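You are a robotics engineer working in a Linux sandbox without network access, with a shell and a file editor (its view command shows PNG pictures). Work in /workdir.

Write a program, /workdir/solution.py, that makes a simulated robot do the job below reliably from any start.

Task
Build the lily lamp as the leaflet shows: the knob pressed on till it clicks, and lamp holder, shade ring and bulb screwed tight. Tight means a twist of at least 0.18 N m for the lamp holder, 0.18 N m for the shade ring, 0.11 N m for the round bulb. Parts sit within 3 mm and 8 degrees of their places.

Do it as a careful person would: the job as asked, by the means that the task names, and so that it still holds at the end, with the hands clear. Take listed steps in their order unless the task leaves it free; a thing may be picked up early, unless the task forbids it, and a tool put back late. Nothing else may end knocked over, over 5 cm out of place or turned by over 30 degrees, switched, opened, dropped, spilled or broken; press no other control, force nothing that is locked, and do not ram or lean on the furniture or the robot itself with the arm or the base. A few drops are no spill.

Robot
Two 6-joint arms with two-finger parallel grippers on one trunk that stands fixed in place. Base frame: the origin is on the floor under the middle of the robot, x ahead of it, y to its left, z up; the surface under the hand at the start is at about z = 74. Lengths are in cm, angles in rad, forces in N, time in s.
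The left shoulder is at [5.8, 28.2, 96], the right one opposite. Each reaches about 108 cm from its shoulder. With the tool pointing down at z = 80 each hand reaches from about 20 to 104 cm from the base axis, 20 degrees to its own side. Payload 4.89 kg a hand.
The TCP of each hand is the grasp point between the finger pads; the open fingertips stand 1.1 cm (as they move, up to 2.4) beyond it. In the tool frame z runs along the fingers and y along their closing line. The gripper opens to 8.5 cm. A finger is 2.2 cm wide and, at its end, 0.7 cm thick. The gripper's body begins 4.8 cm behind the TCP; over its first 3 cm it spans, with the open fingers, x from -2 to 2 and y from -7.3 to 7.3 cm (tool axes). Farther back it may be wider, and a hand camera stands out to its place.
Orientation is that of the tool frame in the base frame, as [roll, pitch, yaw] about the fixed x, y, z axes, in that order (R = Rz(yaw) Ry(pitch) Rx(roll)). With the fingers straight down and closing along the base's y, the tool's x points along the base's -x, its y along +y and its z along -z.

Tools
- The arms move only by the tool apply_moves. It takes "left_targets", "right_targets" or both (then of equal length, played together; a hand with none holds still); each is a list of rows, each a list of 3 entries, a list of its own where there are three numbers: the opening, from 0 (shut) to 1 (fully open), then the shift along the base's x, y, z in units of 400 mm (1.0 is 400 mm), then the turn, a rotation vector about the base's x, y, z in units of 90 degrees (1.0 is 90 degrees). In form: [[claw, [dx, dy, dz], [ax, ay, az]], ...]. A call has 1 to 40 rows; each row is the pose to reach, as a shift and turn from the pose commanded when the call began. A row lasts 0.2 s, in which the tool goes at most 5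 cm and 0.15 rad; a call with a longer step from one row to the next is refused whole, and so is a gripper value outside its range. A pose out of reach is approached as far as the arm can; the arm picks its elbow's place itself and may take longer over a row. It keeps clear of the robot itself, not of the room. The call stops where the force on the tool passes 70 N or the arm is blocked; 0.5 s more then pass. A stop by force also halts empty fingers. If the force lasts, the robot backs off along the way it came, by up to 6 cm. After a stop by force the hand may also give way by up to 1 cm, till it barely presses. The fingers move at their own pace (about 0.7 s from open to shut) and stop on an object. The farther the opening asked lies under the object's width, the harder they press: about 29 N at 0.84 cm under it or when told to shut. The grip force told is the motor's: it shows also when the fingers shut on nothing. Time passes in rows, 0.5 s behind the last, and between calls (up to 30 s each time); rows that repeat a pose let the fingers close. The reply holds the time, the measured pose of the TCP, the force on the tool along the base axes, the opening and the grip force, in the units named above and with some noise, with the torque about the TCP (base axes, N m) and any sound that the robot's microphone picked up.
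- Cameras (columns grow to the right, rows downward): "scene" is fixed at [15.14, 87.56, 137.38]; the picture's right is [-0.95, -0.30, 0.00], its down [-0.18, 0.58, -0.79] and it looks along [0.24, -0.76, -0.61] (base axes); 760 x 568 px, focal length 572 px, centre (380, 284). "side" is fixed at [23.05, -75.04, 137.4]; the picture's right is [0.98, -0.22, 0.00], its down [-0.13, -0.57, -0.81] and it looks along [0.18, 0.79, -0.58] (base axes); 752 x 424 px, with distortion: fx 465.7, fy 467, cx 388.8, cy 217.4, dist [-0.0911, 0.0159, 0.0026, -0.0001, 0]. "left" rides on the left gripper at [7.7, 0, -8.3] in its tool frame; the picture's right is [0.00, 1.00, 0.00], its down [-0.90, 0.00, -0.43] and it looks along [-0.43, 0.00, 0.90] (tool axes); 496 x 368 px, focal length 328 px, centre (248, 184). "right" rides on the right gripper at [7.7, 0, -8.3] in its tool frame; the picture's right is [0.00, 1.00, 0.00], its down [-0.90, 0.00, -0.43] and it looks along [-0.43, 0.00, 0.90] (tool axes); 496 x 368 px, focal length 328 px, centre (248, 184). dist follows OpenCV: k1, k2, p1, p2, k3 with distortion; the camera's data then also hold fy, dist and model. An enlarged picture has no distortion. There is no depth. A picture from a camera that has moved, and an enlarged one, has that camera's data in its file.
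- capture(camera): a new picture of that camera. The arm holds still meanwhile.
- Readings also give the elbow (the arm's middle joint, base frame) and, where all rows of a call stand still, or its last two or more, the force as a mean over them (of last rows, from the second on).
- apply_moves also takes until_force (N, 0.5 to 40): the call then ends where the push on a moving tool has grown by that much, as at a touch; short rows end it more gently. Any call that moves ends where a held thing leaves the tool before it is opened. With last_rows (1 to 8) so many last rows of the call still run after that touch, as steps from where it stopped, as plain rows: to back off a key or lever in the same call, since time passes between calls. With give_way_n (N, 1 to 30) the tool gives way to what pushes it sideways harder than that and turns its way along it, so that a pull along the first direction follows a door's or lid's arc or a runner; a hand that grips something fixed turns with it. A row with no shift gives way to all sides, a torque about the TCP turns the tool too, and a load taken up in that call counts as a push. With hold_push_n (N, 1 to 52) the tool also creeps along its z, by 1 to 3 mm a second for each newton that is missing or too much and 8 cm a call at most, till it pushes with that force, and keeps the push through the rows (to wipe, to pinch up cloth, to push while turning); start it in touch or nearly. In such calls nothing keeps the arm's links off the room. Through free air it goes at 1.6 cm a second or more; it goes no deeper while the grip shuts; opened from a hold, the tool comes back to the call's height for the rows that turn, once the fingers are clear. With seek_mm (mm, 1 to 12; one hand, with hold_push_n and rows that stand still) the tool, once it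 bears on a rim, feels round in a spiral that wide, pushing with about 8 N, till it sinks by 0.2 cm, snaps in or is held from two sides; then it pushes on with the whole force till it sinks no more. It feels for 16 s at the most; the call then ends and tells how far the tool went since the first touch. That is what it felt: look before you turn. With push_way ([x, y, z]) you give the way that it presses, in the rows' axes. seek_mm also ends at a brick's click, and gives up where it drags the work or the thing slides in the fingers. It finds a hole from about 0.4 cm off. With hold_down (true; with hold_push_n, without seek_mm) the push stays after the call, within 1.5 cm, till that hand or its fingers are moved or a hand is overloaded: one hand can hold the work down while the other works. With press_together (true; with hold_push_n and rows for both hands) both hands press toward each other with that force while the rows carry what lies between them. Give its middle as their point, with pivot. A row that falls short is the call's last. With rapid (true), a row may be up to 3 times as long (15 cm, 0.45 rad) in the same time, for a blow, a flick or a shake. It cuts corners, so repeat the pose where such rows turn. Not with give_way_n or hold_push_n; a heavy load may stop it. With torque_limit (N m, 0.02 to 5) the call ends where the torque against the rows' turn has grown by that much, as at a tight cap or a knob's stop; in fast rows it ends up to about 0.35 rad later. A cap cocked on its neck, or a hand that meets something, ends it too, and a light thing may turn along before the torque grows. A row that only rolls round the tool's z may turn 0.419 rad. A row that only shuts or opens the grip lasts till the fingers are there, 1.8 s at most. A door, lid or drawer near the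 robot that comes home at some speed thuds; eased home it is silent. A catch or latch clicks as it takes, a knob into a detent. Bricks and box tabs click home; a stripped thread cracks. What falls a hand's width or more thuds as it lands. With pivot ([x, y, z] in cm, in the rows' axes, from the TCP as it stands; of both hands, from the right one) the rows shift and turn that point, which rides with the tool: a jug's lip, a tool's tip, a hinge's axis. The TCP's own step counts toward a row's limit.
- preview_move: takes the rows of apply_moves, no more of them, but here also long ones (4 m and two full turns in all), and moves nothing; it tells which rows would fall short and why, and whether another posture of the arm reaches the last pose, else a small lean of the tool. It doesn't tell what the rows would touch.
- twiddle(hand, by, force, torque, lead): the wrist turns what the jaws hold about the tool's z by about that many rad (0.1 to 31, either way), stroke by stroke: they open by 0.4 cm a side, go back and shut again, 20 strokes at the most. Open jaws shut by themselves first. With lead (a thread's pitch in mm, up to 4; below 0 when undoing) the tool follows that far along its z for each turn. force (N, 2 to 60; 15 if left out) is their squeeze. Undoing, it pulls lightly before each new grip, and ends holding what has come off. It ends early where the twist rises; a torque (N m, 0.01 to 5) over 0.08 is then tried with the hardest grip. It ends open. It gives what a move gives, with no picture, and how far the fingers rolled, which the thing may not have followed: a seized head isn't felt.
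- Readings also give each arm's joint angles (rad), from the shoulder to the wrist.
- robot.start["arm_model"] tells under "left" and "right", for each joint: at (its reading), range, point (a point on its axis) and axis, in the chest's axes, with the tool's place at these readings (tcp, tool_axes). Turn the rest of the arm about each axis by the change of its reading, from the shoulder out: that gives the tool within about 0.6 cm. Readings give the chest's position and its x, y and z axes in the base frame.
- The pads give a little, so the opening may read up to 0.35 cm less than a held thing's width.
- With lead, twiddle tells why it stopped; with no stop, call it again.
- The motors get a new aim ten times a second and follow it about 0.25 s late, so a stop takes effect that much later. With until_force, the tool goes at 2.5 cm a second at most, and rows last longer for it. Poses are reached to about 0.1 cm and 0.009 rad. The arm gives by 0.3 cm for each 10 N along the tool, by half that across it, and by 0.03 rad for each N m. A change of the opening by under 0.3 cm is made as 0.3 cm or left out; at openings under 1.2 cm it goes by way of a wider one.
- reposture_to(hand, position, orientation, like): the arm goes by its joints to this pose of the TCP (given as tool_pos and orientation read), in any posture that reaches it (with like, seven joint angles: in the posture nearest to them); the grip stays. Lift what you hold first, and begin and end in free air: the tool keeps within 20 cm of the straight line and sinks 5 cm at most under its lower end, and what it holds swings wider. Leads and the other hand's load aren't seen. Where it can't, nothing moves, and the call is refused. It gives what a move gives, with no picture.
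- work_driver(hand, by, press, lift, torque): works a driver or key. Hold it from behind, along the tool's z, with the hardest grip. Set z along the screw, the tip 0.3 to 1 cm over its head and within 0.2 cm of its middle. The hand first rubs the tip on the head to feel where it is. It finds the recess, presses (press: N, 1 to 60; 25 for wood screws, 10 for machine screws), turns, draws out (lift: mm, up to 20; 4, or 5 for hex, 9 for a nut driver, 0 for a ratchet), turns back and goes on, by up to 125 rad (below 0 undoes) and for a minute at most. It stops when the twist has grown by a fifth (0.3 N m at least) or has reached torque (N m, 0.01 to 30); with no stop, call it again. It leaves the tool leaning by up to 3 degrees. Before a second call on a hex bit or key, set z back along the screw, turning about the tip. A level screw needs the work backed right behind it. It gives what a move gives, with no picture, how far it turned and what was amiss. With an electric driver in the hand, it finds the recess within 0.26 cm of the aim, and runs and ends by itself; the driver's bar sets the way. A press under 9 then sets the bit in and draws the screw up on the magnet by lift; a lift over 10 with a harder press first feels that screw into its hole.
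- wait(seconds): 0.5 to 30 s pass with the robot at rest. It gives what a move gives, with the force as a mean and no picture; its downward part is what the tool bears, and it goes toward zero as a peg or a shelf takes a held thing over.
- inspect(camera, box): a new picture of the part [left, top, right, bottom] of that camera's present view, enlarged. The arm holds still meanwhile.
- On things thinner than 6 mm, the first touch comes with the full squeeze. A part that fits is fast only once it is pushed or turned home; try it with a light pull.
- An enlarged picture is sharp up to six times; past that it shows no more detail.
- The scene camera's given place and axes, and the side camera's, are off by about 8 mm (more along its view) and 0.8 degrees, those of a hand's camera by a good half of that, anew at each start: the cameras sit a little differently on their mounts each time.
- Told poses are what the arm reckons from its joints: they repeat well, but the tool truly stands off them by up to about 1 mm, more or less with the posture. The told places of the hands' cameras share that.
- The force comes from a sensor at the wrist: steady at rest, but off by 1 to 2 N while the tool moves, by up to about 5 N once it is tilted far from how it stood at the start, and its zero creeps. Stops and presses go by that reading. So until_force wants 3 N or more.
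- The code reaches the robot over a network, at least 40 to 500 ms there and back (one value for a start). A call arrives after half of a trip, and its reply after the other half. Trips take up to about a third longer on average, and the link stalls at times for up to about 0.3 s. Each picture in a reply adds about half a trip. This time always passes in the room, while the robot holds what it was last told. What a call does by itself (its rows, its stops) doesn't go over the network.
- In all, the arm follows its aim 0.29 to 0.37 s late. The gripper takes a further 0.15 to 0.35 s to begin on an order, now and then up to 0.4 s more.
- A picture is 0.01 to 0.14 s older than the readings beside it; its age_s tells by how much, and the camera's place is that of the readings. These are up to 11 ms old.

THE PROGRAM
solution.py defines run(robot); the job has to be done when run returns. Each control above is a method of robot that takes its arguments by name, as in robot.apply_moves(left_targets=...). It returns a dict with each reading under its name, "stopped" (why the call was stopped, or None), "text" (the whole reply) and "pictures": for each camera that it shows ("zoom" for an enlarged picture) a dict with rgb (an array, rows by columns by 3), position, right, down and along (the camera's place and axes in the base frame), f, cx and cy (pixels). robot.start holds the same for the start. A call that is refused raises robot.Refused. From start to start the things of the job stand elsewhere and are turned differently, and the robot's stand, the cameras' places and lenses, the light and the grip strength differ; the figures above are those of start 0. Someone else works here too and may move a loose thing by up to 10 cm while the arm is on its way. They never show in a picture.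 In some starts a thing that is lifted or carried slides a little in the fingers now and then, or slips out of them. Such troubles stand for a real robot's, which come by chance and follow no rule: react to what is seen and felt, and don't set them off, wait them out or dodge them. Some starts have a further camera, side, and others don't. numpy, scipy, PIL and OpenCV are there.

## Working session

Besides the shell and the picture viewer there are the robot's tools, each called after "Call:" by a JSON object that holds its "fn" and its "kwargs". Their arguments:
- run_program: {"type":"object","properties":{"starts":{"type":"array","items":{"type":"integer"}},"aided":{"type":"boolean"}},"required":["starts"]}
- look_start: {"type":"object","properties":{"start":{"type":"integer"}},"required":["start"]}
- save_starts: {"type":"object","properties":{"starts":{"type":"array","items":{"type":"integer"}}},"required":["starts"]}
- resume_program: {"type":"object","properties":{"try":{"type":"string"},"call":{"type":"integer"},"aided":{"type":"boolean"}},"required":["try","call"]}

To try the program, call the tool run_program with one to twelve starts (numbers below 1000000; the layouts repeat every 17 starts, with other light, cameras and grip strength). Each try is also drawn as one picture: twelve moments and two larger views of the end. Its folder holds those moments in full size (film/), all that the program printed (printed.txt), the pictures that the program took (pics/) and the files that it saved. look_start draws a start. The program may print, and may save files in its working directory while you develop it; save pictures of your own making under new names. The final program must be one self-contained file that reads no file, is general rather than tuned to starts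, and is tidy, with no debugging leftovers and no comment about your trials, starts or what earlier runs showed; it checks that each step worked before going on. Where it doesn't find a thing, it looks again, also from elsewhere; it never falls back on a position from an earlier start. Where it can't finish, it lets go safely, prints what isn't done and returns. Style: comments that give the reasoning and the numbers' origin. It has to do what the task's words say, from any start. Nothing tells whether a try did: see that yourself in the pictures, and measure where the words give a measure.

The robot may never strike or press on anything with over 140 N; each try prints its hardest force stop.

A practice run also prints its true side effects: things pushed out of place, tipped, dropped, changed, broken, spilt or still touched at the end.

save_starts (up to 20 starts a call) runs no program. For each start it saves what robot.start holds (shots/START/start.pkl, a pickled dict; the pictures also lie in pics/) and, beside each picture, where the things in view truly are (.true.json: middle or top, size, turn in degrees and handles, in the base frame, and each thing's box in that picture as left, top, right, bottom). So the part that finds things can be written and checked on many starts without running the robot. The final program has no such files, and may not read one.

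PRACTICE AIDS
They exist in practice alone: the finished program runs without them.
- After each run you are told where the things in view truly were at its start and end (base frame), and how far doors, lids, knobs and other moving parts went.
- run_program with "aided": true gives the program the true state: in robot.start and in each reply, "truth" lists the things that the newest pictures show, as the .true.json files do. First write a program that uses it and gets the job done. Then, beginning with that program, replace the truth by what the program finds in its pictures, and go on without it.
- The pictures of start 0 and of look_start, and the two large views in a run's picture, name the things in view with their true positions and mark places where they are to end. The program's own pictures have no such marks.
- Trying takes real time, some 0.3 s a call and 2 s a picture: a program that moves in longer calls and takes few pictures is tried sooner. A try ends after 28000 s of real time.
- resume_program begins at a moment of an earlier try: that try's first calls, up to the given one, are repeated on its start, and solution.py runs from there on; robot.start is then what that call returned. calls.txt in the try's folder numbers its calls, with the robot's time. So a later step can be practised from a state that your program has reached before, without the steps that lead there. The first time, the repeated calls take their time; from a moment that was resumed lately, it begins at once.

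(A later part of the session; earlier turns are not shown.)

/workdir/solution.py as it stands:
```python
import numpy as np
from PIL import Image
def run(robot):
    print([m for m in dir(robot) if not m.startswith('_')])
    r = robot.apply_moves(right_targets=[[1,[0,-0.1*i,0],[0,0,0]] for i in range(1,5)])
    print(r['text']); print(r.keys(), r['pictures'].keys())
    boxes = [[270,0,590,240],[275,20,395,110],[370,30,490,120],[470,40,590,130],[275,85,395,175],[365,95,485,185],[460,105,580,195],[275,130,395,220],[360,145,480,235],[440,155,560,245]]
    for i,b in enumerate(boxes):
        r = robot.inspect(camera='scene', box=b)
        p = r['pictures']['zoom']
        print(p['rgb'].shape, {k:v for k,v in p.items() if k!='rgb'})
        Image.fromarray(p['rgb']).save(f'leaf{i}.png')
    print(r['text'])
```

View /workdir/v/leaf.png

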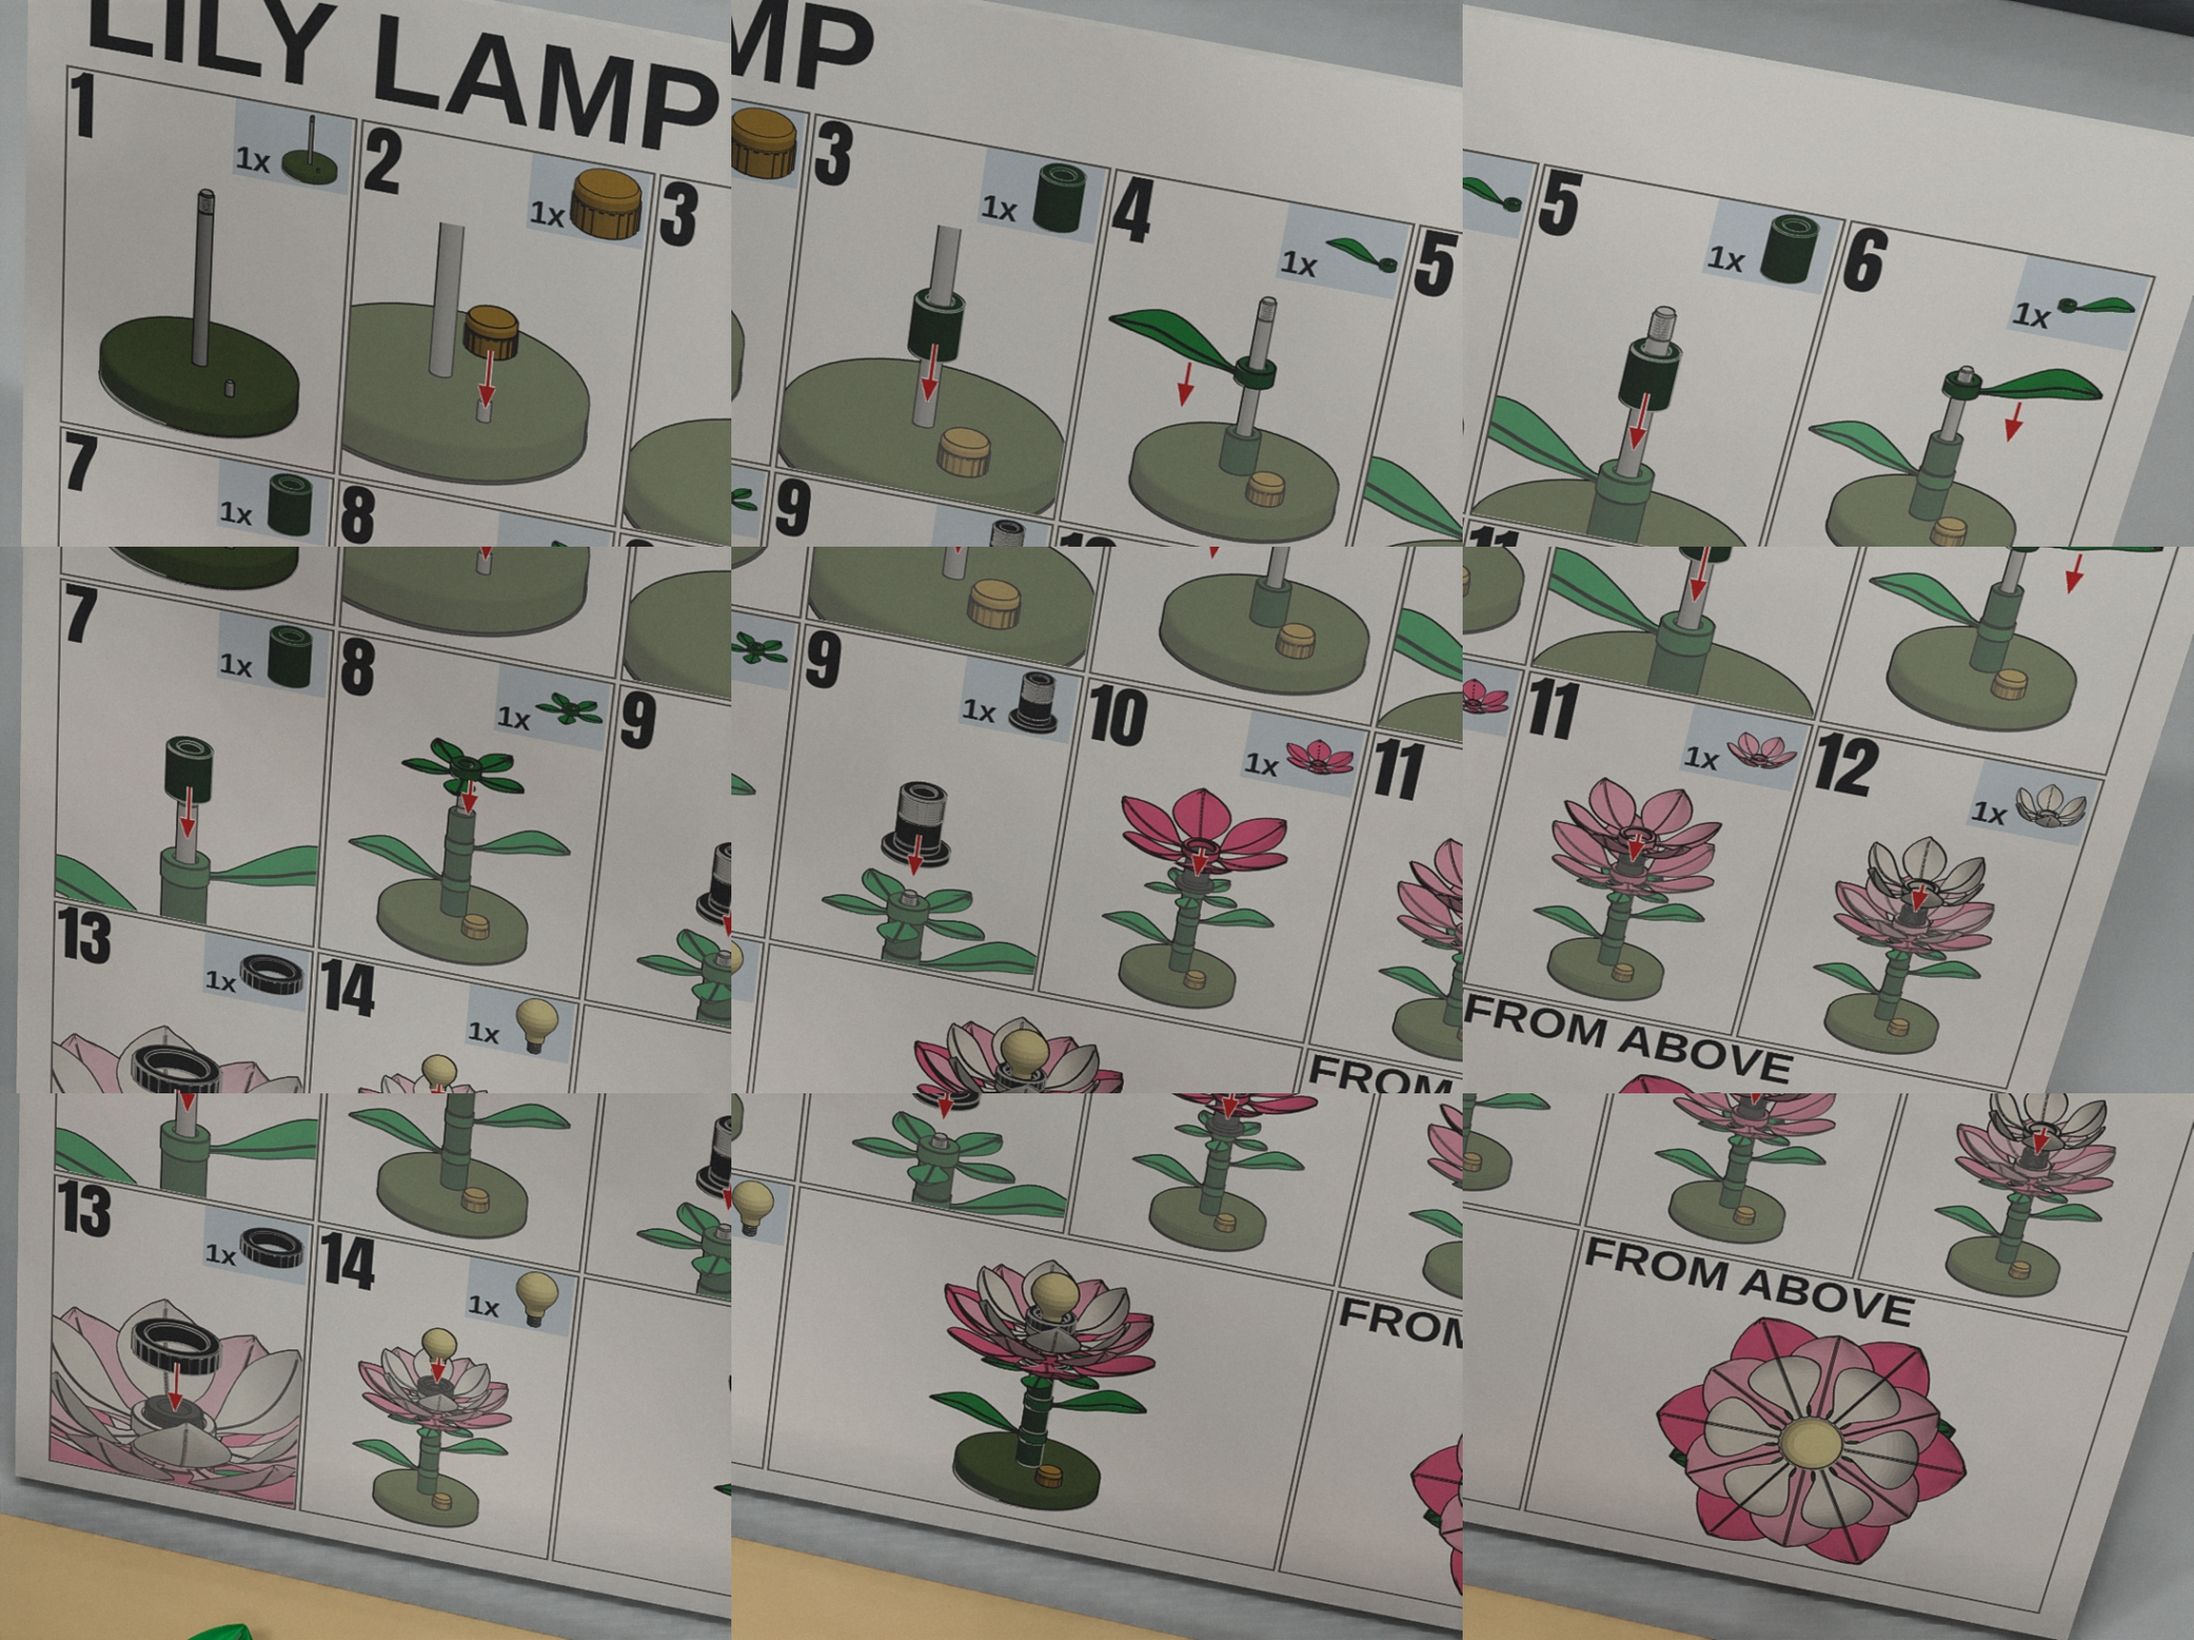

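Call:
{"fn": "look_start", "kwargs": {"start": 11}}

```text
t: 0.0
left_tool_pos: [54.99, 10.93, 106.85]
left_orientation: [-3.141, 0.0, -3.14]
left_contact_force: [0.0, 0.0, 0.0]
left_moment: [0.0, 0.0, 0.0]
left_finger_gap: 8.51
left_grasp_force: 0.0
left_joint angles: [0.332, 0.185, 0.0, 1.557, 1.742, 1.571, 0.333]
left_elbow: [13.2, 38.8, 137.79]
right_tool_pos: [55.14, -50.17, 99.86]
right_orientation: [3.141, 0.0, 3.142]
right_contact_force: [0.0, 0.0, 0.0]
right_moment: [0.0, 0.0, 0.0]
right_finger_gap: 8.51
right_grasp_force: 0.1
right_joint angles: [-0.438, 0.037, 0.0, 1.911, 1.948, 1.571, -0.438]
right_elbow: [7.69, -41.98, 138.5]
chest position: [-0.0, 0.01, 96.0]
chest axes: [[1.0, 0.0004, 0.0], [-0.0004, 1.0, 0.0], [0.0, 0.0, 1.0]]
pictures: runs/003_start11/pics/000_scene.png, runs/003_start11/pics/000_right.png, runs/003_start11/pics/000_left.png, runs/003_start11/pics/000_side.png
```

```bash
cd /workdir; python3 -c "
import json,glob,pickle,numpy as np
from scipy.spatial.transform import Rotation as Ro
np.set_printoptions(precision=3,suppress=True)
for s in range(17):
    d=pickle.load(open(f'shots/{s}/start.pkl','rb'))
    o=[]
    for h in ('left','right'):
        p=d['pictures'][h]; R=Ro.from_euler('xyz',d[h+'_orientation']).as_matrix()
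        o.append((R.T@(p['position']-d[h+'_tool_pos'])).round(2)); o.append((R.T@p['along']).round(3)); o.append((p['f'],p['cx'],p['cy'],p.get('dist'),p['rgb'].shape[:2]))
    print(s,*o, d['pictures']['scene']['f'], 'dist' in d['pictures']['scene'], np.array(d['left_orientation']),np.array(d['right_orientation']))
"
```

```text
0 [ 7.61  0.13 -8.4 ] [-0.43   0.001  0.903] (328.0, 248.0, 184.0, None, (368, 496)) [ 7.67  0.04 -8.39] [-0.429  0.     0.903] (328.0, 248.0, 184.0, None, (368, 496)) 572.2 False [-3.141 -0.002 -3.142] [ 3.142  0.001 -3.14 ]
1 [ 7.77  0.08 -8.36] [-0.43  -0.     0.903] (328.0, 248.0, 184.0, None, (368, 496)) [ 7.76  0.03 -8.33] [-0.43  -0.     0.903] (328.0, 248.0, 184.0, None, (368, 496)) 587.0 False [ 3.141 -0.002  3.14 ] [-3.142 -0.002 -3.14 ]
2 [ 7.8   0.06 -8.39] [-0.43   0.001  0.903] (328.0, 248.0, 184.0, None, (368, 496)) [ 7.75  0.   -8.35] [-0.429  0.001  0.903] (328.0, 248.0, 184.0, None, (368, 496)) 659.1 False [ 3.141  0.    -3.142] [-3.14   0.002 -3.142]
3 [ 7.55  0.07 -8.37] [-0.431 -0.001  0.902] (328.0, 248.0, 184.0, None, (368, 496)) [ 7.61  0.08 -8.36] [-0.43  -0.003  0.903] (328.0, 248.0, 184.0, None, (368, 496)) 693.5 False [-3.14  -0.002 -3.14 ] [ 3.141  0.    -3.14 ]
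4 [ 7.6  -0.1  -8.34] [-0.429 -0.003  0.903] (328.0, 248.0, 184.0, None, (368, 496)) [ 7.63 -0.06 -8.32] [-0.43  -0.001  0.903] (328.0, 248.0, 184.0, None, (368, 496)) 590.6 False [-3.142  0.002 -3.141] [3.142 0.    3.141]
5 [ 7.73  0.11 -8.35] [-0.43  -0.002  0.903] (328.0, 248.0, 184.0, None, (368, 496)) [ 7.73  0.05 -8.36] [-0.431 -0.001  0.903] (328.0, 248.0, 184.0, None, (368, 496)) 727.4 False [3.141 0.    3.142] [ 3.142  0.    -3.142]
6 [ 7.6  -0.08 -8.34] [-0.43  -0.     0.903] (328.0, 248.0, 184.0, None, (368, 496)) [ 7.64  0.01 -8.33] [-0.429  0.001  0.903] (328.0, 248.0, 184.0, None, (368, 496)) 498.2 False [3.141 0.    3.141] [ 3.142  0.    -3.14 ]
7 [ 7.84 -0.02 -8.39] [-0.431 -0.003  0.902] (328.0, 248.0, 184.0, None, (368, 496)) [ 7.76 -0.08 -8.4 ] [-0.43  -0.003  0.903] (328.0, 248.0, 184.0, None, (368, 496)) 718.4 False [ 3.14  -0.002 -3.141] [ 3.141  0.    -3.141]
8 [ 7.65 -0.12 -8.36] [-0.431  0.001  0.903] (328.0, 248.0, 184.0, None, (368, 496)) [ 7.63 -0.11 -8.35] [-0.43   0.001  0.903] (328.0, 248.0, 184.0, None, (368, 496)) 731.6 False [3.141 0.    3.141] [-3.142  0.    -3.141]
9 [ 7.7   0.14 -8.4 ] [-0.43   0.001  0.903] (328.0, 248.0, 184.0, None, (368, 496)) [ 7.71  0.05 -8.37] [-0.431  0.002  0.903] (328.0, 248.0, 184.0, None, (368, 496)) 554.7 False [ 3.142  0.    -3.14 ] [-3.142  0.     3.141]
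10 [ 7.7  -0.15 -8.37] [-0.43  -0.001  0.903] (328.0, 248.0, 184.0, None, (368, 496)) [ 7.66 -0.11 -8.37] [-0.429  0.001  0.903] (328.0, 248.0, 184.0, None, (368, 496)) 586.7 False [3.141 0.    3.142] [-3.141  0.     3.141]
11 [ 7.75 -0.13 -8.35] [-0.431 -0.001  0.903] (328.0, 248.0, 184.0, None, (368, 496)) [ 7.68 -0.07 -8.33] [-0.431 -0.001  0.902] (328.0, 248.0, 184.0, None, (368, 496)) 643.4 False [-3.141  0.    -3.14 ] [3.141 0.    3.142]
12 [ 7.78 -0.01 -8.37] [-0.431 -0.001  0.903] (328.0, 248.0, 184.0, None, (368, 496)) [ 7.74 -0.03 -8.37] [-0.431 -0.001  0.902] (328.0, 248.0, 184.0, None, (368, 496)) 669.0 False [-3.141  0.     3.141] [-3.14  0.   -3.14]
13 [ 7.64  0.09 -8.37] [-0.429 -0.002  0.903] (328.0, 248.0, 184.0, None, (368, 496)) [ 7.68  0.05 -8.3 ] [-0.43  -0.001  0.903] (328.0, 248.0, 184.0, None, (368, 496)) 738.4 False [-3.142  0.    -3.141] [-3.141  0.    -3.14 ]
14 [ 7.62 -0.15 -8.37] [-0.43   0.     0.903] (328.0, 248.0, 184.0, None, (368, 496)) [ 7.58 -0.08 -8.36] [-0.43  -0.001  0.903] (328.0, 248.0, 184.0, None, (368, 496)) 677.8 False [-3.141  0.    -3.14 ] [ 3.141  0.    -3.141]
15 [ 7.63 -0.11 -8.38] [-0.431 -0.001  0.902] (328.0, 248.0, 184.0, None, (368, 496)) [ 7.67 -0.07 -8.37] [-0.432  0.001  0.902] (328.0, 248.0, 184.0, None, (368, 496)) 629.1 False [ 3.141  0.    -3.142] [3.142 0.    3.141]
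16 [ 7.75 -0.09 -8.36] [-0.43  -0.001  0.903] (328.0, 248.0, 184.0, None, (368, 496)) [ 7.69 -0.09 -8.36] [-0.43   0.     0.903] (328.0, 248.0, 184.0, None, (368, 496)) 770.0 False [-3.142  0.    -3.141] [3.141 0.    3.141]
```

```bash
cd /workdir; mkdir -p dev; cat > dev/base0.py <<'EOF'
import numpy as np, pickle, cv2
from scipy.spatial.transform import Rotation as Ro
np.set_printoptions(precision=3, suppress=True, linewidth=200)
DOWN = np.diag([-1.0, 1.0, -1.0])
def rot(v): return Ro.from_rotvec(np.asarray(v, float)).as_matrix()
def rz(deg): return rot([0, 0, np.radians(deg)])
def rvec(R): return Ro.from_matrix(R).as_rotvec()
def down(yaw=0, tilt=0): return rz(yaw) @ rot([0, -np.radians(tilt), 0]) @ DOWN
CAMP = np.array([7.7, 0, -8.3]); CAMA = np.array([-0.43, 0, 0.903])
class Rob:
    def __init__(s, robot):
        s.r = robot; s.last = robot.start; s.claw = {'left': min(1,s.last['left_finger_gap']/8.5), 'right': min(1,s.last['right_finger_gap']/8.5)}; s.shots = []
        for h in s.claw:
            if s.last[h+'_grasp_force']>5: s.claw[h]=0
    def pose(s, h):
        return np.array(s.last[h + '_tool_pos']), Ro.from_euler('xyz', s.last[h + '_orientation']).as_matrix()
    def call(s, name, **k):
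        s.last = getattr(s.r, name)(**k); return s.last
    def go(s, h, p=None, R=None, claw=None, step=4.5, rstep=0.14, hold=0, **k):
        p0, R0 = s.pose(h)
        p = p0 if p is None else np.array(p, float); R = R0 if R is None else R
        if claw is not None: s.claw[h] = claw
        d = p - p0; w = rvec(R @ R0.T)
        n = max(1, int(np.ceil(max(np.linalg.norm(d) / step, np.linalg.norm(w) / rstep))))
        rows = [[float(s.claw[h]), (d * i / n / 40).tolist(), (w * i / n / (np.pi / 2)).tolist()] for i in range(1, n + 1)]
        rows += [rows[-1]] * hold
        r = s.call('apply_moves', **{h + '_targets': rows}, **k)
        if r['stopped']: print('STOP', r['stopped'])
        return r
    def rel(s, h, d, **k): return s.go(h, s.pose(h)[0] + np.array(d), **k)
    def show(s, h, tag=''):
        r = s.last
        print(tag, 't', r['t'], 'p', r[h+'_tool_pos'], 'o', r[h+'_orientation'], 'F', r[h+'_contact_force'], 'M', r[h+'_moment'], 'gap', r[h+'_finger_gap'], r[h+'_grasp_force'], 'stop', r['stopped'],
              {k: v for k, v in r.items() if not k.startswith(('left_', 'right_', 'chest', 'left j', 'right j')) and k not in ('t','text','stopped','truth','pictures','arm_model')})
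    def snap(s, h, tag, at=None, half=None):
        if at is None:
            r = s.call('capture', camera=h); pic = r['pictures'][h]
        else:
            if h in ('left','right'):
                p, R = s.pose(h)
                q = R.T @ (np.array(at) - p) - CAMP
                z = q @ CAMA; u = 248 + 328 * q[1] / z; v = 184 + 328 * (q @ np.array([-0.903, 0, -0.43])) / z; f=328; W,H=496,368
            else:
                c = s.r.start['pictures'][h]; q=np.array(at)-c['position']; z=q@c['along']; f=c['f']; u=c['cx']+f*(q@c['right'])/z; v=c['cy']+f*(q@c['down'])/z; H,W=c['rgb'].shape[:2]
            a = f * half / z; b = a*W/H
            box = [int(max(0, u - b)), int(max(0, v - a)), int(min(W, u + b)), int(min(H, v + a))]
            r = s.call('inspect', camera=h, box=box); pic = r['pictures']['zoom']
        s.shots.append(dict(tag=tag, hand=h, pic=pic, pose=s.pose(h) if h in ('left','right') else None, truth=r.get('truth')))
        cv2.imwrite(f'z{len(s.shots):03d}_{tag}.png', pic['rgb'][..., ::-1])
        return pic
    def dump(s): pickle.dump(s.shots, open('shots.pkl', 'wb'))
    def aim(s, h, at, dist, yaw, tilt):
        R = down(yaw, tilt)
        a = rot([0, 0.15, 0]) @ CAMA
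        a = CAMA + np.array([0.15,0,0.07]); a/=np.linalg.norm(a)
        s.go(h, np.array(at) - R @ (CAMP + a * dist), R)
EOF
cat > dev/e1.py <<'EOF'
def run(robot):
    b = Rob(robot)
    T = {'foot':[44,5,80],'sleeve':[30.2,34.6,76.3],'leaf':[29,43.9,76.2],'calyx':[51.5,18,75.5],'large':[46,36.5,76.8],'medium':[48,-13.5,77.1],'small':[44.5,-32.7,77.3],
         'holder':[31.3,-10.2,77.3],'ring':[24.2,-26.7,75.5],'bulb':[26.9,-3.8,76.5],'knob':[37.6,-6,75.7],'stand':[31,-20.5,75.5],'rod':[44,5,89],'shaft':[41.3,2,77.5]}
    half={'foot':9,'sleeve':2.5,'leaf':6,'calyx':6,'large':11,'medium':9,'small':8,'holder':4,'ring':3,'bulb':4.5,'knob':2,'stand':3,'rod':2.5,'shaft':2.5}
    b.rel('right',[-5,-15,5])
    for n in ['calyx','large','leaf','sleeve']:
        b.aim('left',T[n],30,0,-16); b.snap('left',n+'_top',T[n],half[n])
    for n in ['calyx','large']:
        b.aim('left',T[n],28,0,40); b.snap('left',n+'_side',T[n],half[n])
    b.go('left',[45,45,110],down())
    for n in ['small','medium','foot','shaft','knob','holder','bulb','stand','ring']:
        b.aim('right',T[n],30 if n not in('foot','shaft') else 36,0,-16); b.snap('right',n+'_top',T[n],half[n])
    b.go('right',[40,-25,105],down())
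    for n in ['small','medium','holder','knob','bulb','stand','ring']:
        b.aim('right',T[n],30,70,40); b.snap('right',n+'_side',T[n],half[n])
    for n in ['shaft','rod','foot']:
        b.aim('right',T[n],32,70,45); b.snap('right',n+'_side',T[n],half[n])
    b.dump()
EOF
cat dev/base0.py dev/e1.py > solution.py
```

```text
(no output)
```

Call:
{"fn": "run_program", "kwargs": {"starts": [13], "aided": true}}

```text
start 13: the program crashed; ended at 4 s after 3 calls; force stops 0; side effects: none; picture: runs/004_start13/film.png
truly, at the start (base frame, cm): lamp foot middle [44.0, 5.0, 82.4], turned -90.0 degrees; stem sleeve middle [25.4, 9.9, 76.3], turned 24.0 degrees; stem leaf middle [29.0, 43.9, 76.2], turned 126.0 degrees; stem sleeve middle [42.4, 22.4, 76.3], turned -153.0 degrees; stem leaf middle [25.3, 25.2, 75.8], turned -3.0 degrees; stem sleeve middle [30.2, 34.6, 76.3], turned -101.0 degrees; green star calyx middle [51.5, 18.0, 75.5], turned -90.0 degrees; large petal whorl middle [46.0, 36.5, 76.8], turned -90.0 degrees; medium petal whorl middle [48.0, -13.5, 77.1], turned -90.0 degrees; small petal whorl middle [44.5, -32.7, 77.3], turned -2.0 degrees; lamp holder middle [31.3, -10.2, 77.3], turned 93.0 degrees; shade ring middle [24.2, -26.7, 75.5], turned 27.0 degrees; round bulb middle [26.9, -3.8, 76.5], turned -17.0 degrees; dimmer knob middle [37.6, -6.0, 75.7], turned 176.0 degrees; lily lamp leaflet middle [69.8, 3.2, 87.3], turned -89.0 degrees; lamp work board middle [41.0, 5.0, 75.2], turned -90.0 degrees
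truly, at the end (base frame, cm): lamp foot middle [44.0, 5.0, 82.4], turned -90.0 degrees; stem sleeve middle [25.4, 9.9, 76.3], turned 24.0 degrees; stem leaf middle [29.0, 43.9, 76.2], turned 126.0 degrees; stem sleeve middle [42.4, 22.4, 76.3], turned -153.0 degrees; stem leaf middle [25.3, 25.2, 75.8], turned -3.0 degrees; stem sleeve middle [30.2, 34.6, 76.3], turned -101.0 degrees; green star calyx middle [51.5, 18.0, 75.5], turned -90.0 degrees; large petal whorl middle [46.0, 36.5, 76.8], turned -90.0 degrees; medium petal whorl middle [48.0, -13.5, 77.1], turned -90.0 degrees; small petal whorl middle [44.5, -32.7, 77.3], turned -2.0 degrees; lamp holder middle [31.3, -10.2, 77.3], turned 93.0 degrees; shade ring middle [24.2, -26.7, 75.5], turned 27.0 degrees; round bulb middle [26.9, -3.8, 76.5], turned -17.0 degrees; dimmer knob middle [37.6, -6.0, 75.7], turned 176.0 degrees; lily lamp leaflet middle [69.8, 3.2, 87.3], turned -89.0 degrees; lamp work board middle [41.0, 5.0, 75.2], turned -90.0 degrees
Traceback (most recent call last):
  File "solution.py", line 64, in run
    b.aim('left',T[n],30,0,-16); b.snap('left',n+'_top',T[n],half[n])
                                 ~~~~~~^^^^^^^^^^^^^^^^^^^^^^^^^^^^^^
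  File "solution.py", line 48, in snap
    s.shots.append(dict(tag=tag, hand=h, pic=pic, pose=s.pose(h) if h in ('left','right') else None, truth=r.get('truth')))
                                                       ~~~~~~^^^
  File "solution.py", line 16, in pose
    return np.array(s.last[h + '_tool_pos']), Ro.from_euler('xyz', s.last[h + '_orientation']).as_matrix()
                    ~~~~~~^^^^^^^^^^^^^^^^^
KeyError: 'left_tool_pos'
```

```bash
cd /workdir; python3 - <<'EOF'
s=open('dev/base0.py').read()
s=s.replace("s.last = getattr(s.r, name)(**k); return s.last","r = getattr(s.r, name)(**k)\n        if 'left_tool_pos' in r: s.last = r\n        return r")
open('dev/base0.py','w').write(s)
EOF
cat dev/base0.py dev/e1.py > solution.py
```

```text
(no output)
```

Call:
{"fn": "run_program", "kwargs": {"starts": [13]}}

```text
start 13: the program crashed; ended at 55 s after 47 calls; force stops 0; side effects: none; picture: runs/005_start13/film.png
truly, at the start (base frame, cm): lamp foot middle [44.0, 5.0, 82.4], turned -90.0 degrees; stem sleeve middle [25.4, 9.9, 76.3], turned 24.0 degrees; stem leaf middle [29.0, 43.9, 76.2], turned 126.0 degrees; stem sleeve middle [42.4, 22.4, 76.3], turned -153.0 degrees; stem leaf middle [25.3, 25.2, 75.8], turned -3.0 degrees; stem sleeve middle [30.2, 34.6, 76.3], turned -101.0 degrees; green star calyx middle [51.5, 18.0, 75.5], turned -90.0 degrees; large petal whorl middle [46.0, 36.5, 76.8], turned -90.0 degrees; medium petal whorl middle [48.0, -13.5, 77.1], turned -90.0 degrees; small petal whorl middle [44.5, -32.7, 77.3], turned -2.0 degrees; lamp holder middle [31.3, -10.2, 77.3], turned 93.0 degrees; shade ring middle [24.2, -26.7, 75.5], turned 27.0 degrees; round bulb middle [26.9, -3.8, 76.5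], turned -17.0 degrees; dimmer knob middle [37.6, -6.0, 75.7], turned 176.0 degrees; lily lamp leaflet middle [69.8, 3.2, 87.3], turned -89.0 degrees; lamp work board middle [41.0, 5.0, 75.2], turned -90.0 degrees
truly, at the end (base frame, cm): lamp foot middle [44.0, 5.0, 82.4], turned -90.0 degrees; stem sleeve middle [25.4, 9.9, 76.3], turned 24.0 degrees; stem leaf middle [29.0, 43.9, 76.2], turned 126.0 degrees; stem sleeve middle [42.4, 22.4, 76.3], turned -153.0 degrees; stem leaf middle [25.3, 25.2, 75.8], turned -3.0 degrees; stem sleeve middle [30.2, 34.6, 76.3], turned -101.0 degrees; green star calyx middle [51.5, 18.0, 75.5], turned -90.0 degrees; large petal whorl middle [46.0, 36.5, 76.8], turned -90.0 degrees; medium petal whorl middle [48.0, -13.5, 77.1], turned -90.0 degrees; small petal whorl middle [44.5, -32.7, 77.3], turned -2.0 degrees; lamp holder middle [31.3, -10.2, 77.3], turned 93.0 degrees; shade ring middle [24.2, -26.7, 75.5], turned 27.0 degrees; round bulb middle [26.9, -3.8, 76.5], turned -17.0 degrees; dimmer knob middle [37.6, -6.0, 75.7], turned 176.0 degrees; lamp work board middle [41.0, 5.0, 75.2], turned -90.0 degrees; red lead middle [51.7, -49.5, 74.3]
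Traceback (most recent call last):
  File "solution.py", line 74, in run
    b.aim('right',T[n],30,70,40); b.snap('right',n+'_side',T[n],half[n])
                                  ~~~~~~^^^^^^^^^^^^^^^^^^^^^^^^^^^^^^^^
  File "solution.py", line 49, in snap
    r = s.call('inspect', camera=h, box=box); pic = r['pictures']['zoom']
  File "solution.py", line 18, in call
    r = getattr(s.r, name)(**k)
Refused: -301 is not a number from 0 to 368
```

```bash
cd /workdir; d=$(ls -d runs/*|tail -1); python3 dev/mont.py v/a.png 4 $d/z*top.png;  python3 dev/mont.py v/b.png 4 $d/z*side.png
```

```text
(no output)
```

View /workdir/v/a.png

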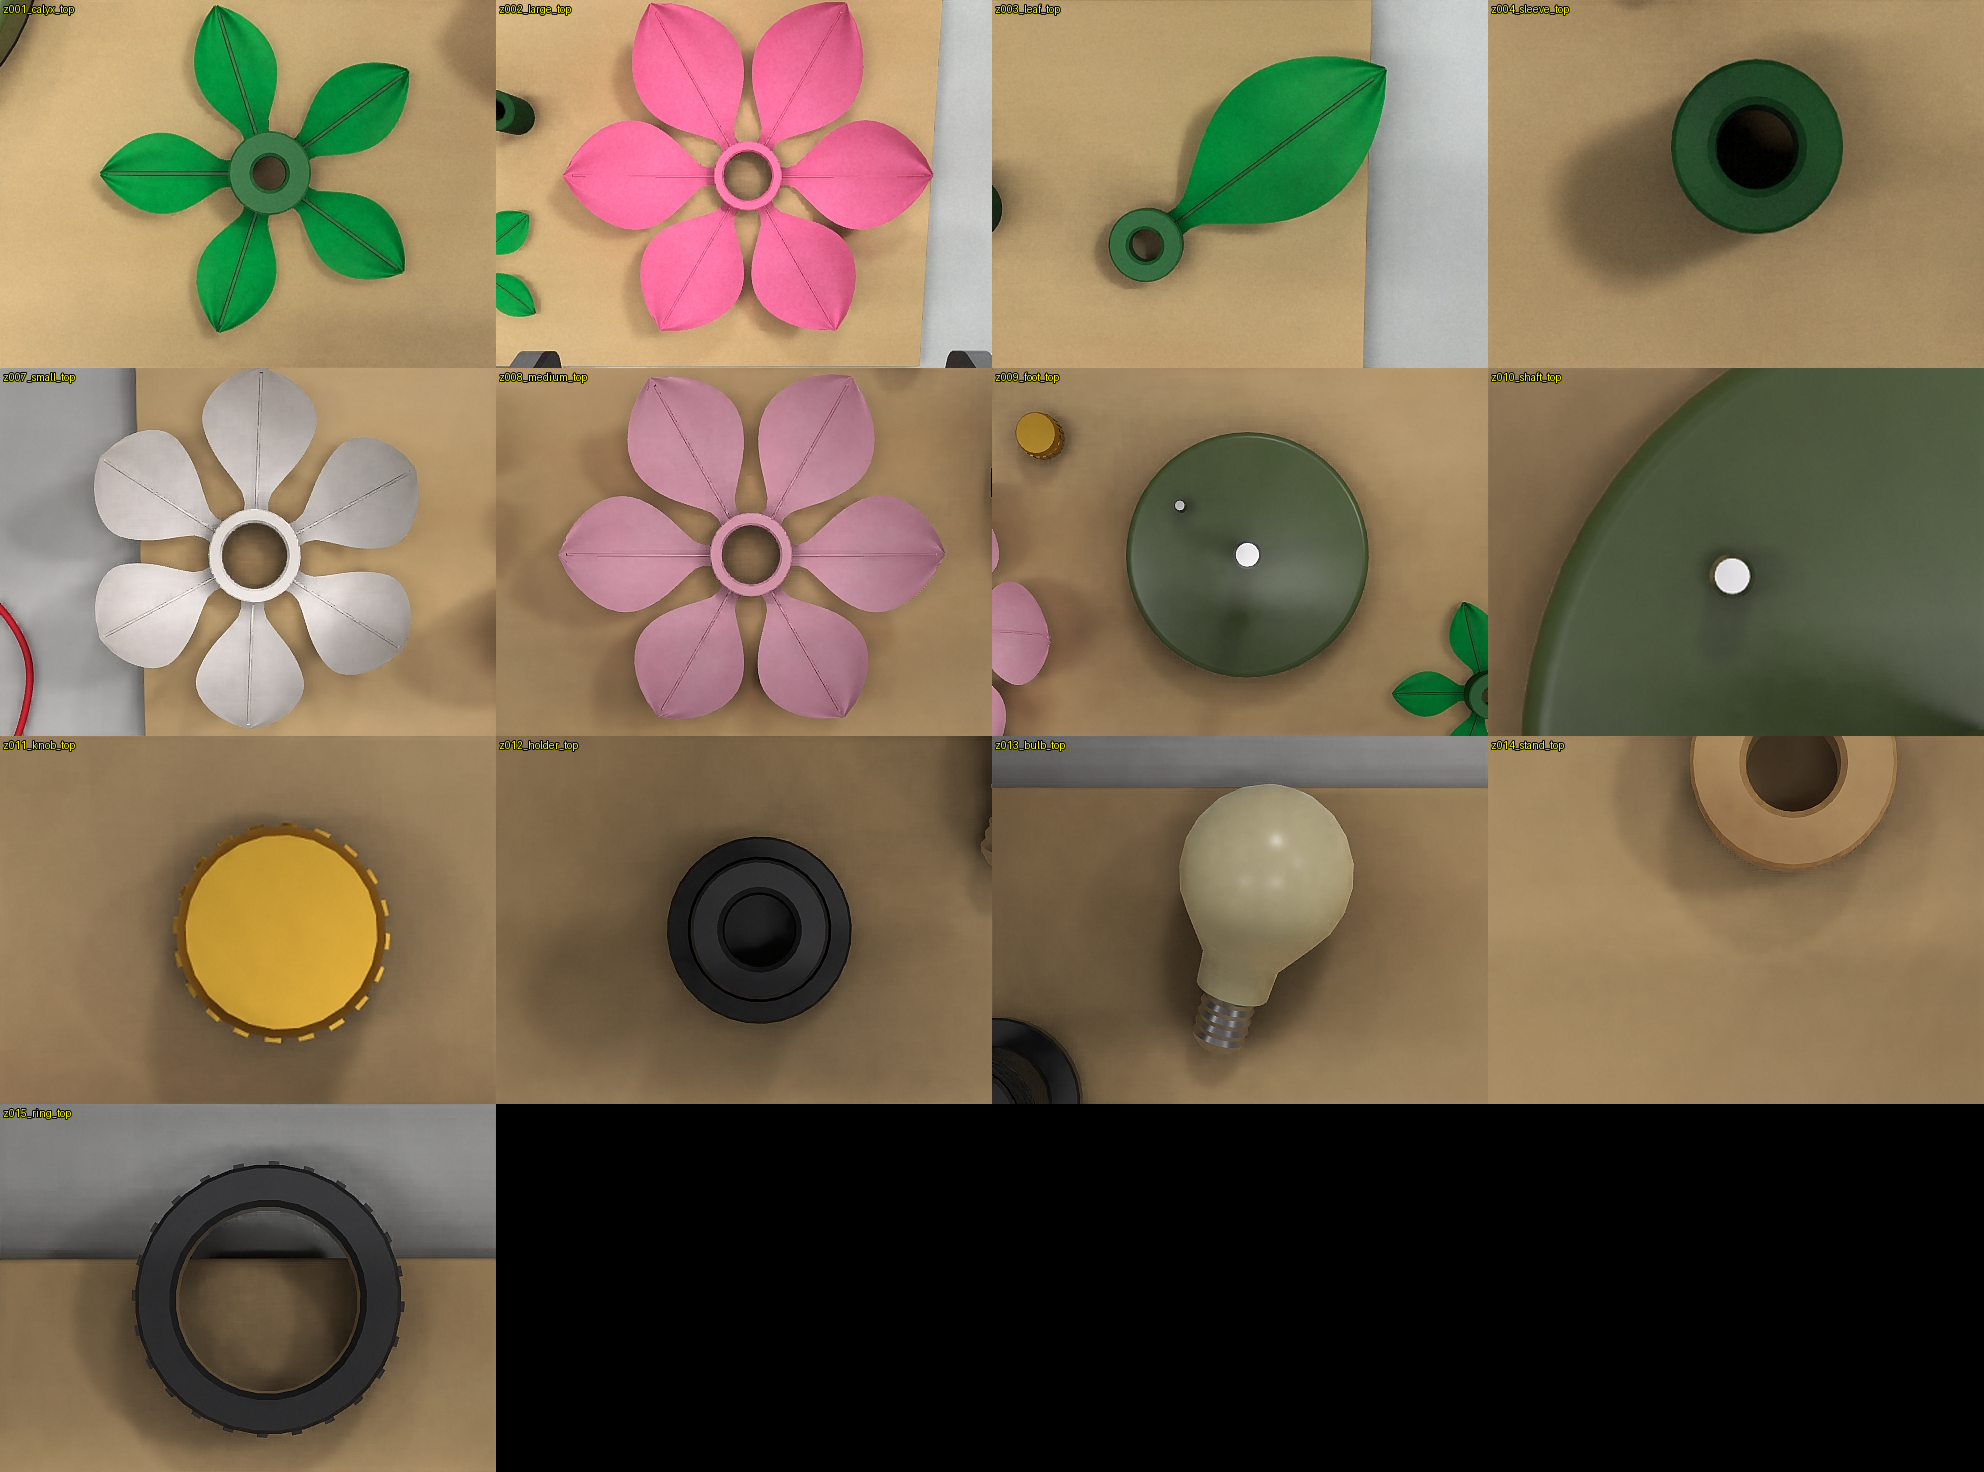

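View /workdir/v/b.png

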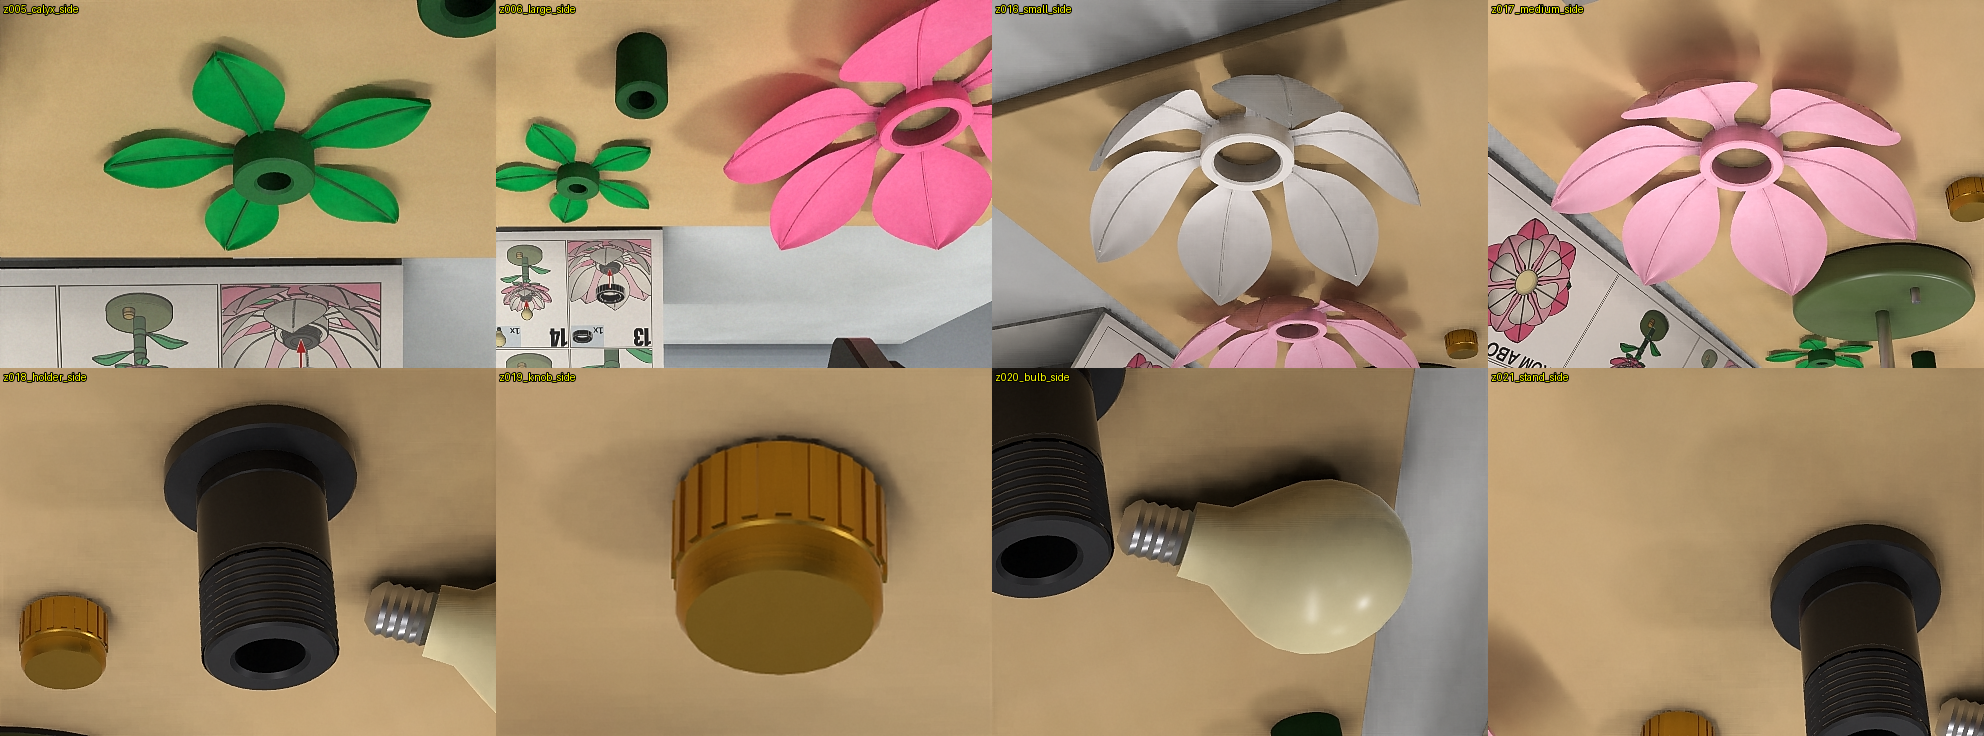

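```bash
cd /workdir; cat > dev/kin0.py <<'EOF'
def ik(h, p, R, flip=False):
    m = np.diag([1., -1 if h == 'left' else 1, 1])
    z = m @ R[:, 2]; x = m @ R[:, 0]
    W = m @ np.array(p, float) - 24.2 * z - np.array([6, -42, 96.])
    rho = np.hypot(W[0], W[1])
    if rho < 13.5: return None
    q1 = np.arctan2(W[1], W[0]) - np.arcsin(13.4 / rho)
    er = np.array([np.cos(q1), np.sin(q1), 0]); el = np.array([-er[1], er[0], 0])
    q6 = np.arccos(np.clip(z @ el, -1, 1)) * (-1 if flip else 1)
    n = np.cross(z, el) / np.sin(q6)
    a, b = (W - 10 * n) @ er, (W - 10 * n)[2]
    c = (a * a + b * b - 42.5**2 - 39.2**2) / (2 * 42.5 * 39.2)
    if abs(c) > 1: return None
    q4 = np.arccos(c); q2 = np.arctan2(a, b) - np.arctan2(39.2 * np.sin(q4), 42.5 + 39.2 * c)
    q5 = (q2 + q4 + np.pi / 2 - np.arctan2(n @ er, n[2]) + 1.3) % (2 * np.pi) - 1.3
    q7 = np.arctan2(np.cross(-n, x) @ z, -n @ x)
    return np.array([q1, q2, 0, q4, q5, q6, q7])
EOF
cat > dev/e2.py <<'EOF'
def run(robot):
    b = Rob(robot)
    for h in ('left','right'):
        print(ik(h,*b.pose(h)), b.last[h+'_joint angles'])
    h='right'
    p,R=b.pose(h); P=p.copy()
    for d in [(-10,0,-5),(0,0,0),(0,0,0),(0.1,0,0),(0.05,0,0),(-0.05,0,0),(0,0.05,0),(0,-0.1,0),(0,0,-3),(0,0,0),(0,0,3),(0,-10,0),(0,0,0),(0,10,0),(0,0,0.05),(0,0,0.05)]:
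        b.rel(h,d); P=P+d
        q,R2=b.pose(h); print(d,'err',q-P,rvec(R2@R.T),b.last['t'],b.last[h+'_contact_force'],b.last[h+'_moment'])
    for yaw,tilt in [(90,0),(-90,0),(0,30),(60,50),(0,-30)]:
        b.go(h,[42,-22,100],down(yaw,tilt)); print(ik(h,*b.pose(h)), b.last[h+'_joint angles'],b.pose(h)[0],b.last[h+'_contact_force'],b.last[h+'_moment'])
        pic=b.snap(h,'c'); p,R=b.pose(h); print('  cam',R.T@(pic['position']-p),R.T@pic['along'],R.T@pic['right'])
    b.go(h,[50,-22,100],down())
    def prev(h,p,R):
        p0,R0=b.pose(h)
        r=robot.preview_move(**{h+'_targets':[[1,((np.array(p)-p0)/40).tolist(),(rvec(R@R0.T)/(np.pi/2)).tolist()]]})
        print(p,ik(h,p,R),{k:v for k,v in r.items() if k not in('truth',)})
    for p in ([30,45,77],[27,45,77],[24.5,45,77],[22,41.5,77],[21,25.5,77],[81.5,18,77],[74,5,100],[74,5,112],[44,5,112]):
        prev('left',p,down())
    prev('left',[22,41.5,77],down(0,-30))
    prev('left',[22,41.5,77],down(90,-30))
    prev('left',[22,41.5,77],down(-90,-30))
    prev('left',[22,41.5,77],down(-90,30))
    prev('right',[22,41.5,77],down(60))
EOF
cat dev/base0.py dev/kin0.py dev/e2.py > solution.py
```

```text
(no output)
```

Call:
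{"fn": "run_program", "kwargs": {"starts": [13], "aided": true}}

```text
start 13: the program ran to its end; ended at 47 s after 41 calls; force stops 0; side effects: none; picture: runs/006_start13/film.png
truly, at the start (base frame, cm): lamp foot middle [44.0, 5.0, 82.4], turned -90.0 degrees; stem sleeve middle [25.4, 9.9, 76.3], turned 24.0 degrees; stem leaf middle [29.0, 43.9, 76.2], turned 126.0 degrees; stem sleeve middle [42.4, 22.4, 76.3], turned -153.0 degrees; stem leaf middle [25.3, 25.2, 75.8], turned -3.0 degrees; stem sleeve middle [30.2, 34.6, 76.3], turned -101.0 degrees; green star calyx middle [51.5, 18.0, 75.5], turned -90.0 degrees; large petal whorl middle [46.0, 36.5, 76.8], turned -90.0 degrees; medium petal whorl middle [48.0, -13.5, 77.1], turned -90.0 degrees; small petal whorl middle [44.5, -32.7, 77.3], turned -2.0 degrees; lamp holder middle [31.3, -10.2, 77.3], turned 93.0 degrees; shade ring middle [24.2, -26.7, 75.5], turned 27.0 degrees; round bulb middle [26.9, -3.8, 76.5], turned -17.0 degrees; dimmer knob middle [37.6, -6.0, 75.7], turned 176.0 degrees; lily lamp leaflet middle [69.8, 3.2, 87.3], turned -89.0 degrees; lamp work board middle [41.0, 5.0, 75.2], turned -90.0 degrees
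truly, at the end (base frame, cm): lamp foot middle [44.0, 5.0, 82.4], turned -90.0 degrees; stem sleeve middle [25.4, 9.9, 76.3], turned 24.0 degrees; stem leaf middle [29.0, 43.9, 76.2], turned 126.0 degrees; stem sleeve middle [42.4, 22.4, 76.3], turned -153.0 degrees; stem leaf middle [25.3, 25.2, 75.8], turned -3.0 degrees; stem sleeve middle [30.2, 34.6, 76.3], turned -101.0 degrees; green star calyx middle [51.5, 18.0, 75.5], turned -90.0 degrees; large petal whorl middle [46.0, 36.5, 76.8], turned -90.0 degrees; medium petal whorl middle [48.0, -13.5, 77.1], turned -90.0 degrees; small petal whorl middle [44.5, -32.7, 77.3], turned -2.0 degrees; lamp holder middle [31.3, -10.2, 77.3], turned 93.0 degrees; shade ring middle [24.2, -26.7, 75.5], turned 27.0 degrees; round bulb middle [26.9, -3.8, 76.5], turned -17.0 degrees; dimmer knob middle [37.6, -6.0, 75.7], turned 176.0 degrees; lily lamp leaflet middle [69.8, 3.2, 87.3], turned -89.0 degrees; red plug middle [62.6, -45.9, 74.7], turned -90.0 degrees
9  0.006  0.     2.728  2.26   1.803 -0.423] {'stopped': None, 'text': 'every row is in reach', 'every row is in reach': '', 'pictures': {}}
[22, 41.5, 77] [-1.372 -0.393  0.     2.936  2.028  1.472  0.172] {'stopped': None, 'text': "left hand would fall short: row 1 (row 1: the arm would meet the robot's body; short by 7.2 cm and 0.244 rad; no clear posture reaches the last pose from here; it does with the tool turned by [-0.367, 0.314, -0.192] rad about the base axes)", 'left hand would fall short': "row 1 (row 1: the arm would meet the robot's body; short by 7.2 cm and 0.244 rad; no clear posture reaches the last pose from here; it does with the tool turned by [-0.367, 0.314, -0.192] rad about the base axes)", 'pictures': {}}
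[22, 41.5, 77] [-0.051  0.383  0.     3.031  3.444  2.094 -1.63 ] {'stopped': None, 'text': "left hand would fall short: row 1 (row 1: the arm would meet the robot's body; short by 7.7 cm and 0.262 rad; no clear posture reaches the last pose from here; it does with the tool turned by [0.0, 0.454, 0.262] rad about the base axes)", 'left hand would fall short': "row 1 (row 1: the arm would meet the robot's body; short by 7.7 cm and 0.262 rad; no clear posture reaches the last pose from here; it does with the tool turned by [0.0, 0.454, 0.262] rad about the base axes)", 'pictures': {}}
[22, 41.5, 77] [-1.372 -0.393  0.     2.936  2.028  1.472 -2.969] {'stopped': None, 'text': "left hand would fall short: row 1 (row 1: the arm would meet the robot's body; short by 10.0 cm and 0.332 rad; no clear posture reaches the last pose from here; it does with the tool turned by [0.0, 0.454, -0.262] rad about the base axes)", 'left hand would fall short': "row 1 (row 1: the arm would meet the robot's body; short by 10.0 cm and 0.332 rad; no clear posture reaches the last pose from here; it does with the tool turned by [0.0, 0.454, -0.262] rad about the base axes)", 'pictures': {}}
[22, 41.5, 77] [1.223 1.085 0.    0.868 1.953 1.571 0.176] {'stopped': None, 'text': 'right hand would fall short: row 1 (row 1: the arm would meet the other arm; short by 4.9 cm and 0.07 rad; no clear posture reaches the last pose from here; it does with the tool turned by [0.262, 0.454, 0.0] rad about the base axes)', 'right hand would fall short': 'row 1 (row 1: the arm would meet the other arm; short by 4.9 cm and 0.07 rad; no clear posture reaches the last pose from here; it does with the tool turned by [0.262, 0.454, 0.0] rad about the base axes)', 'pictures': {}}
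```

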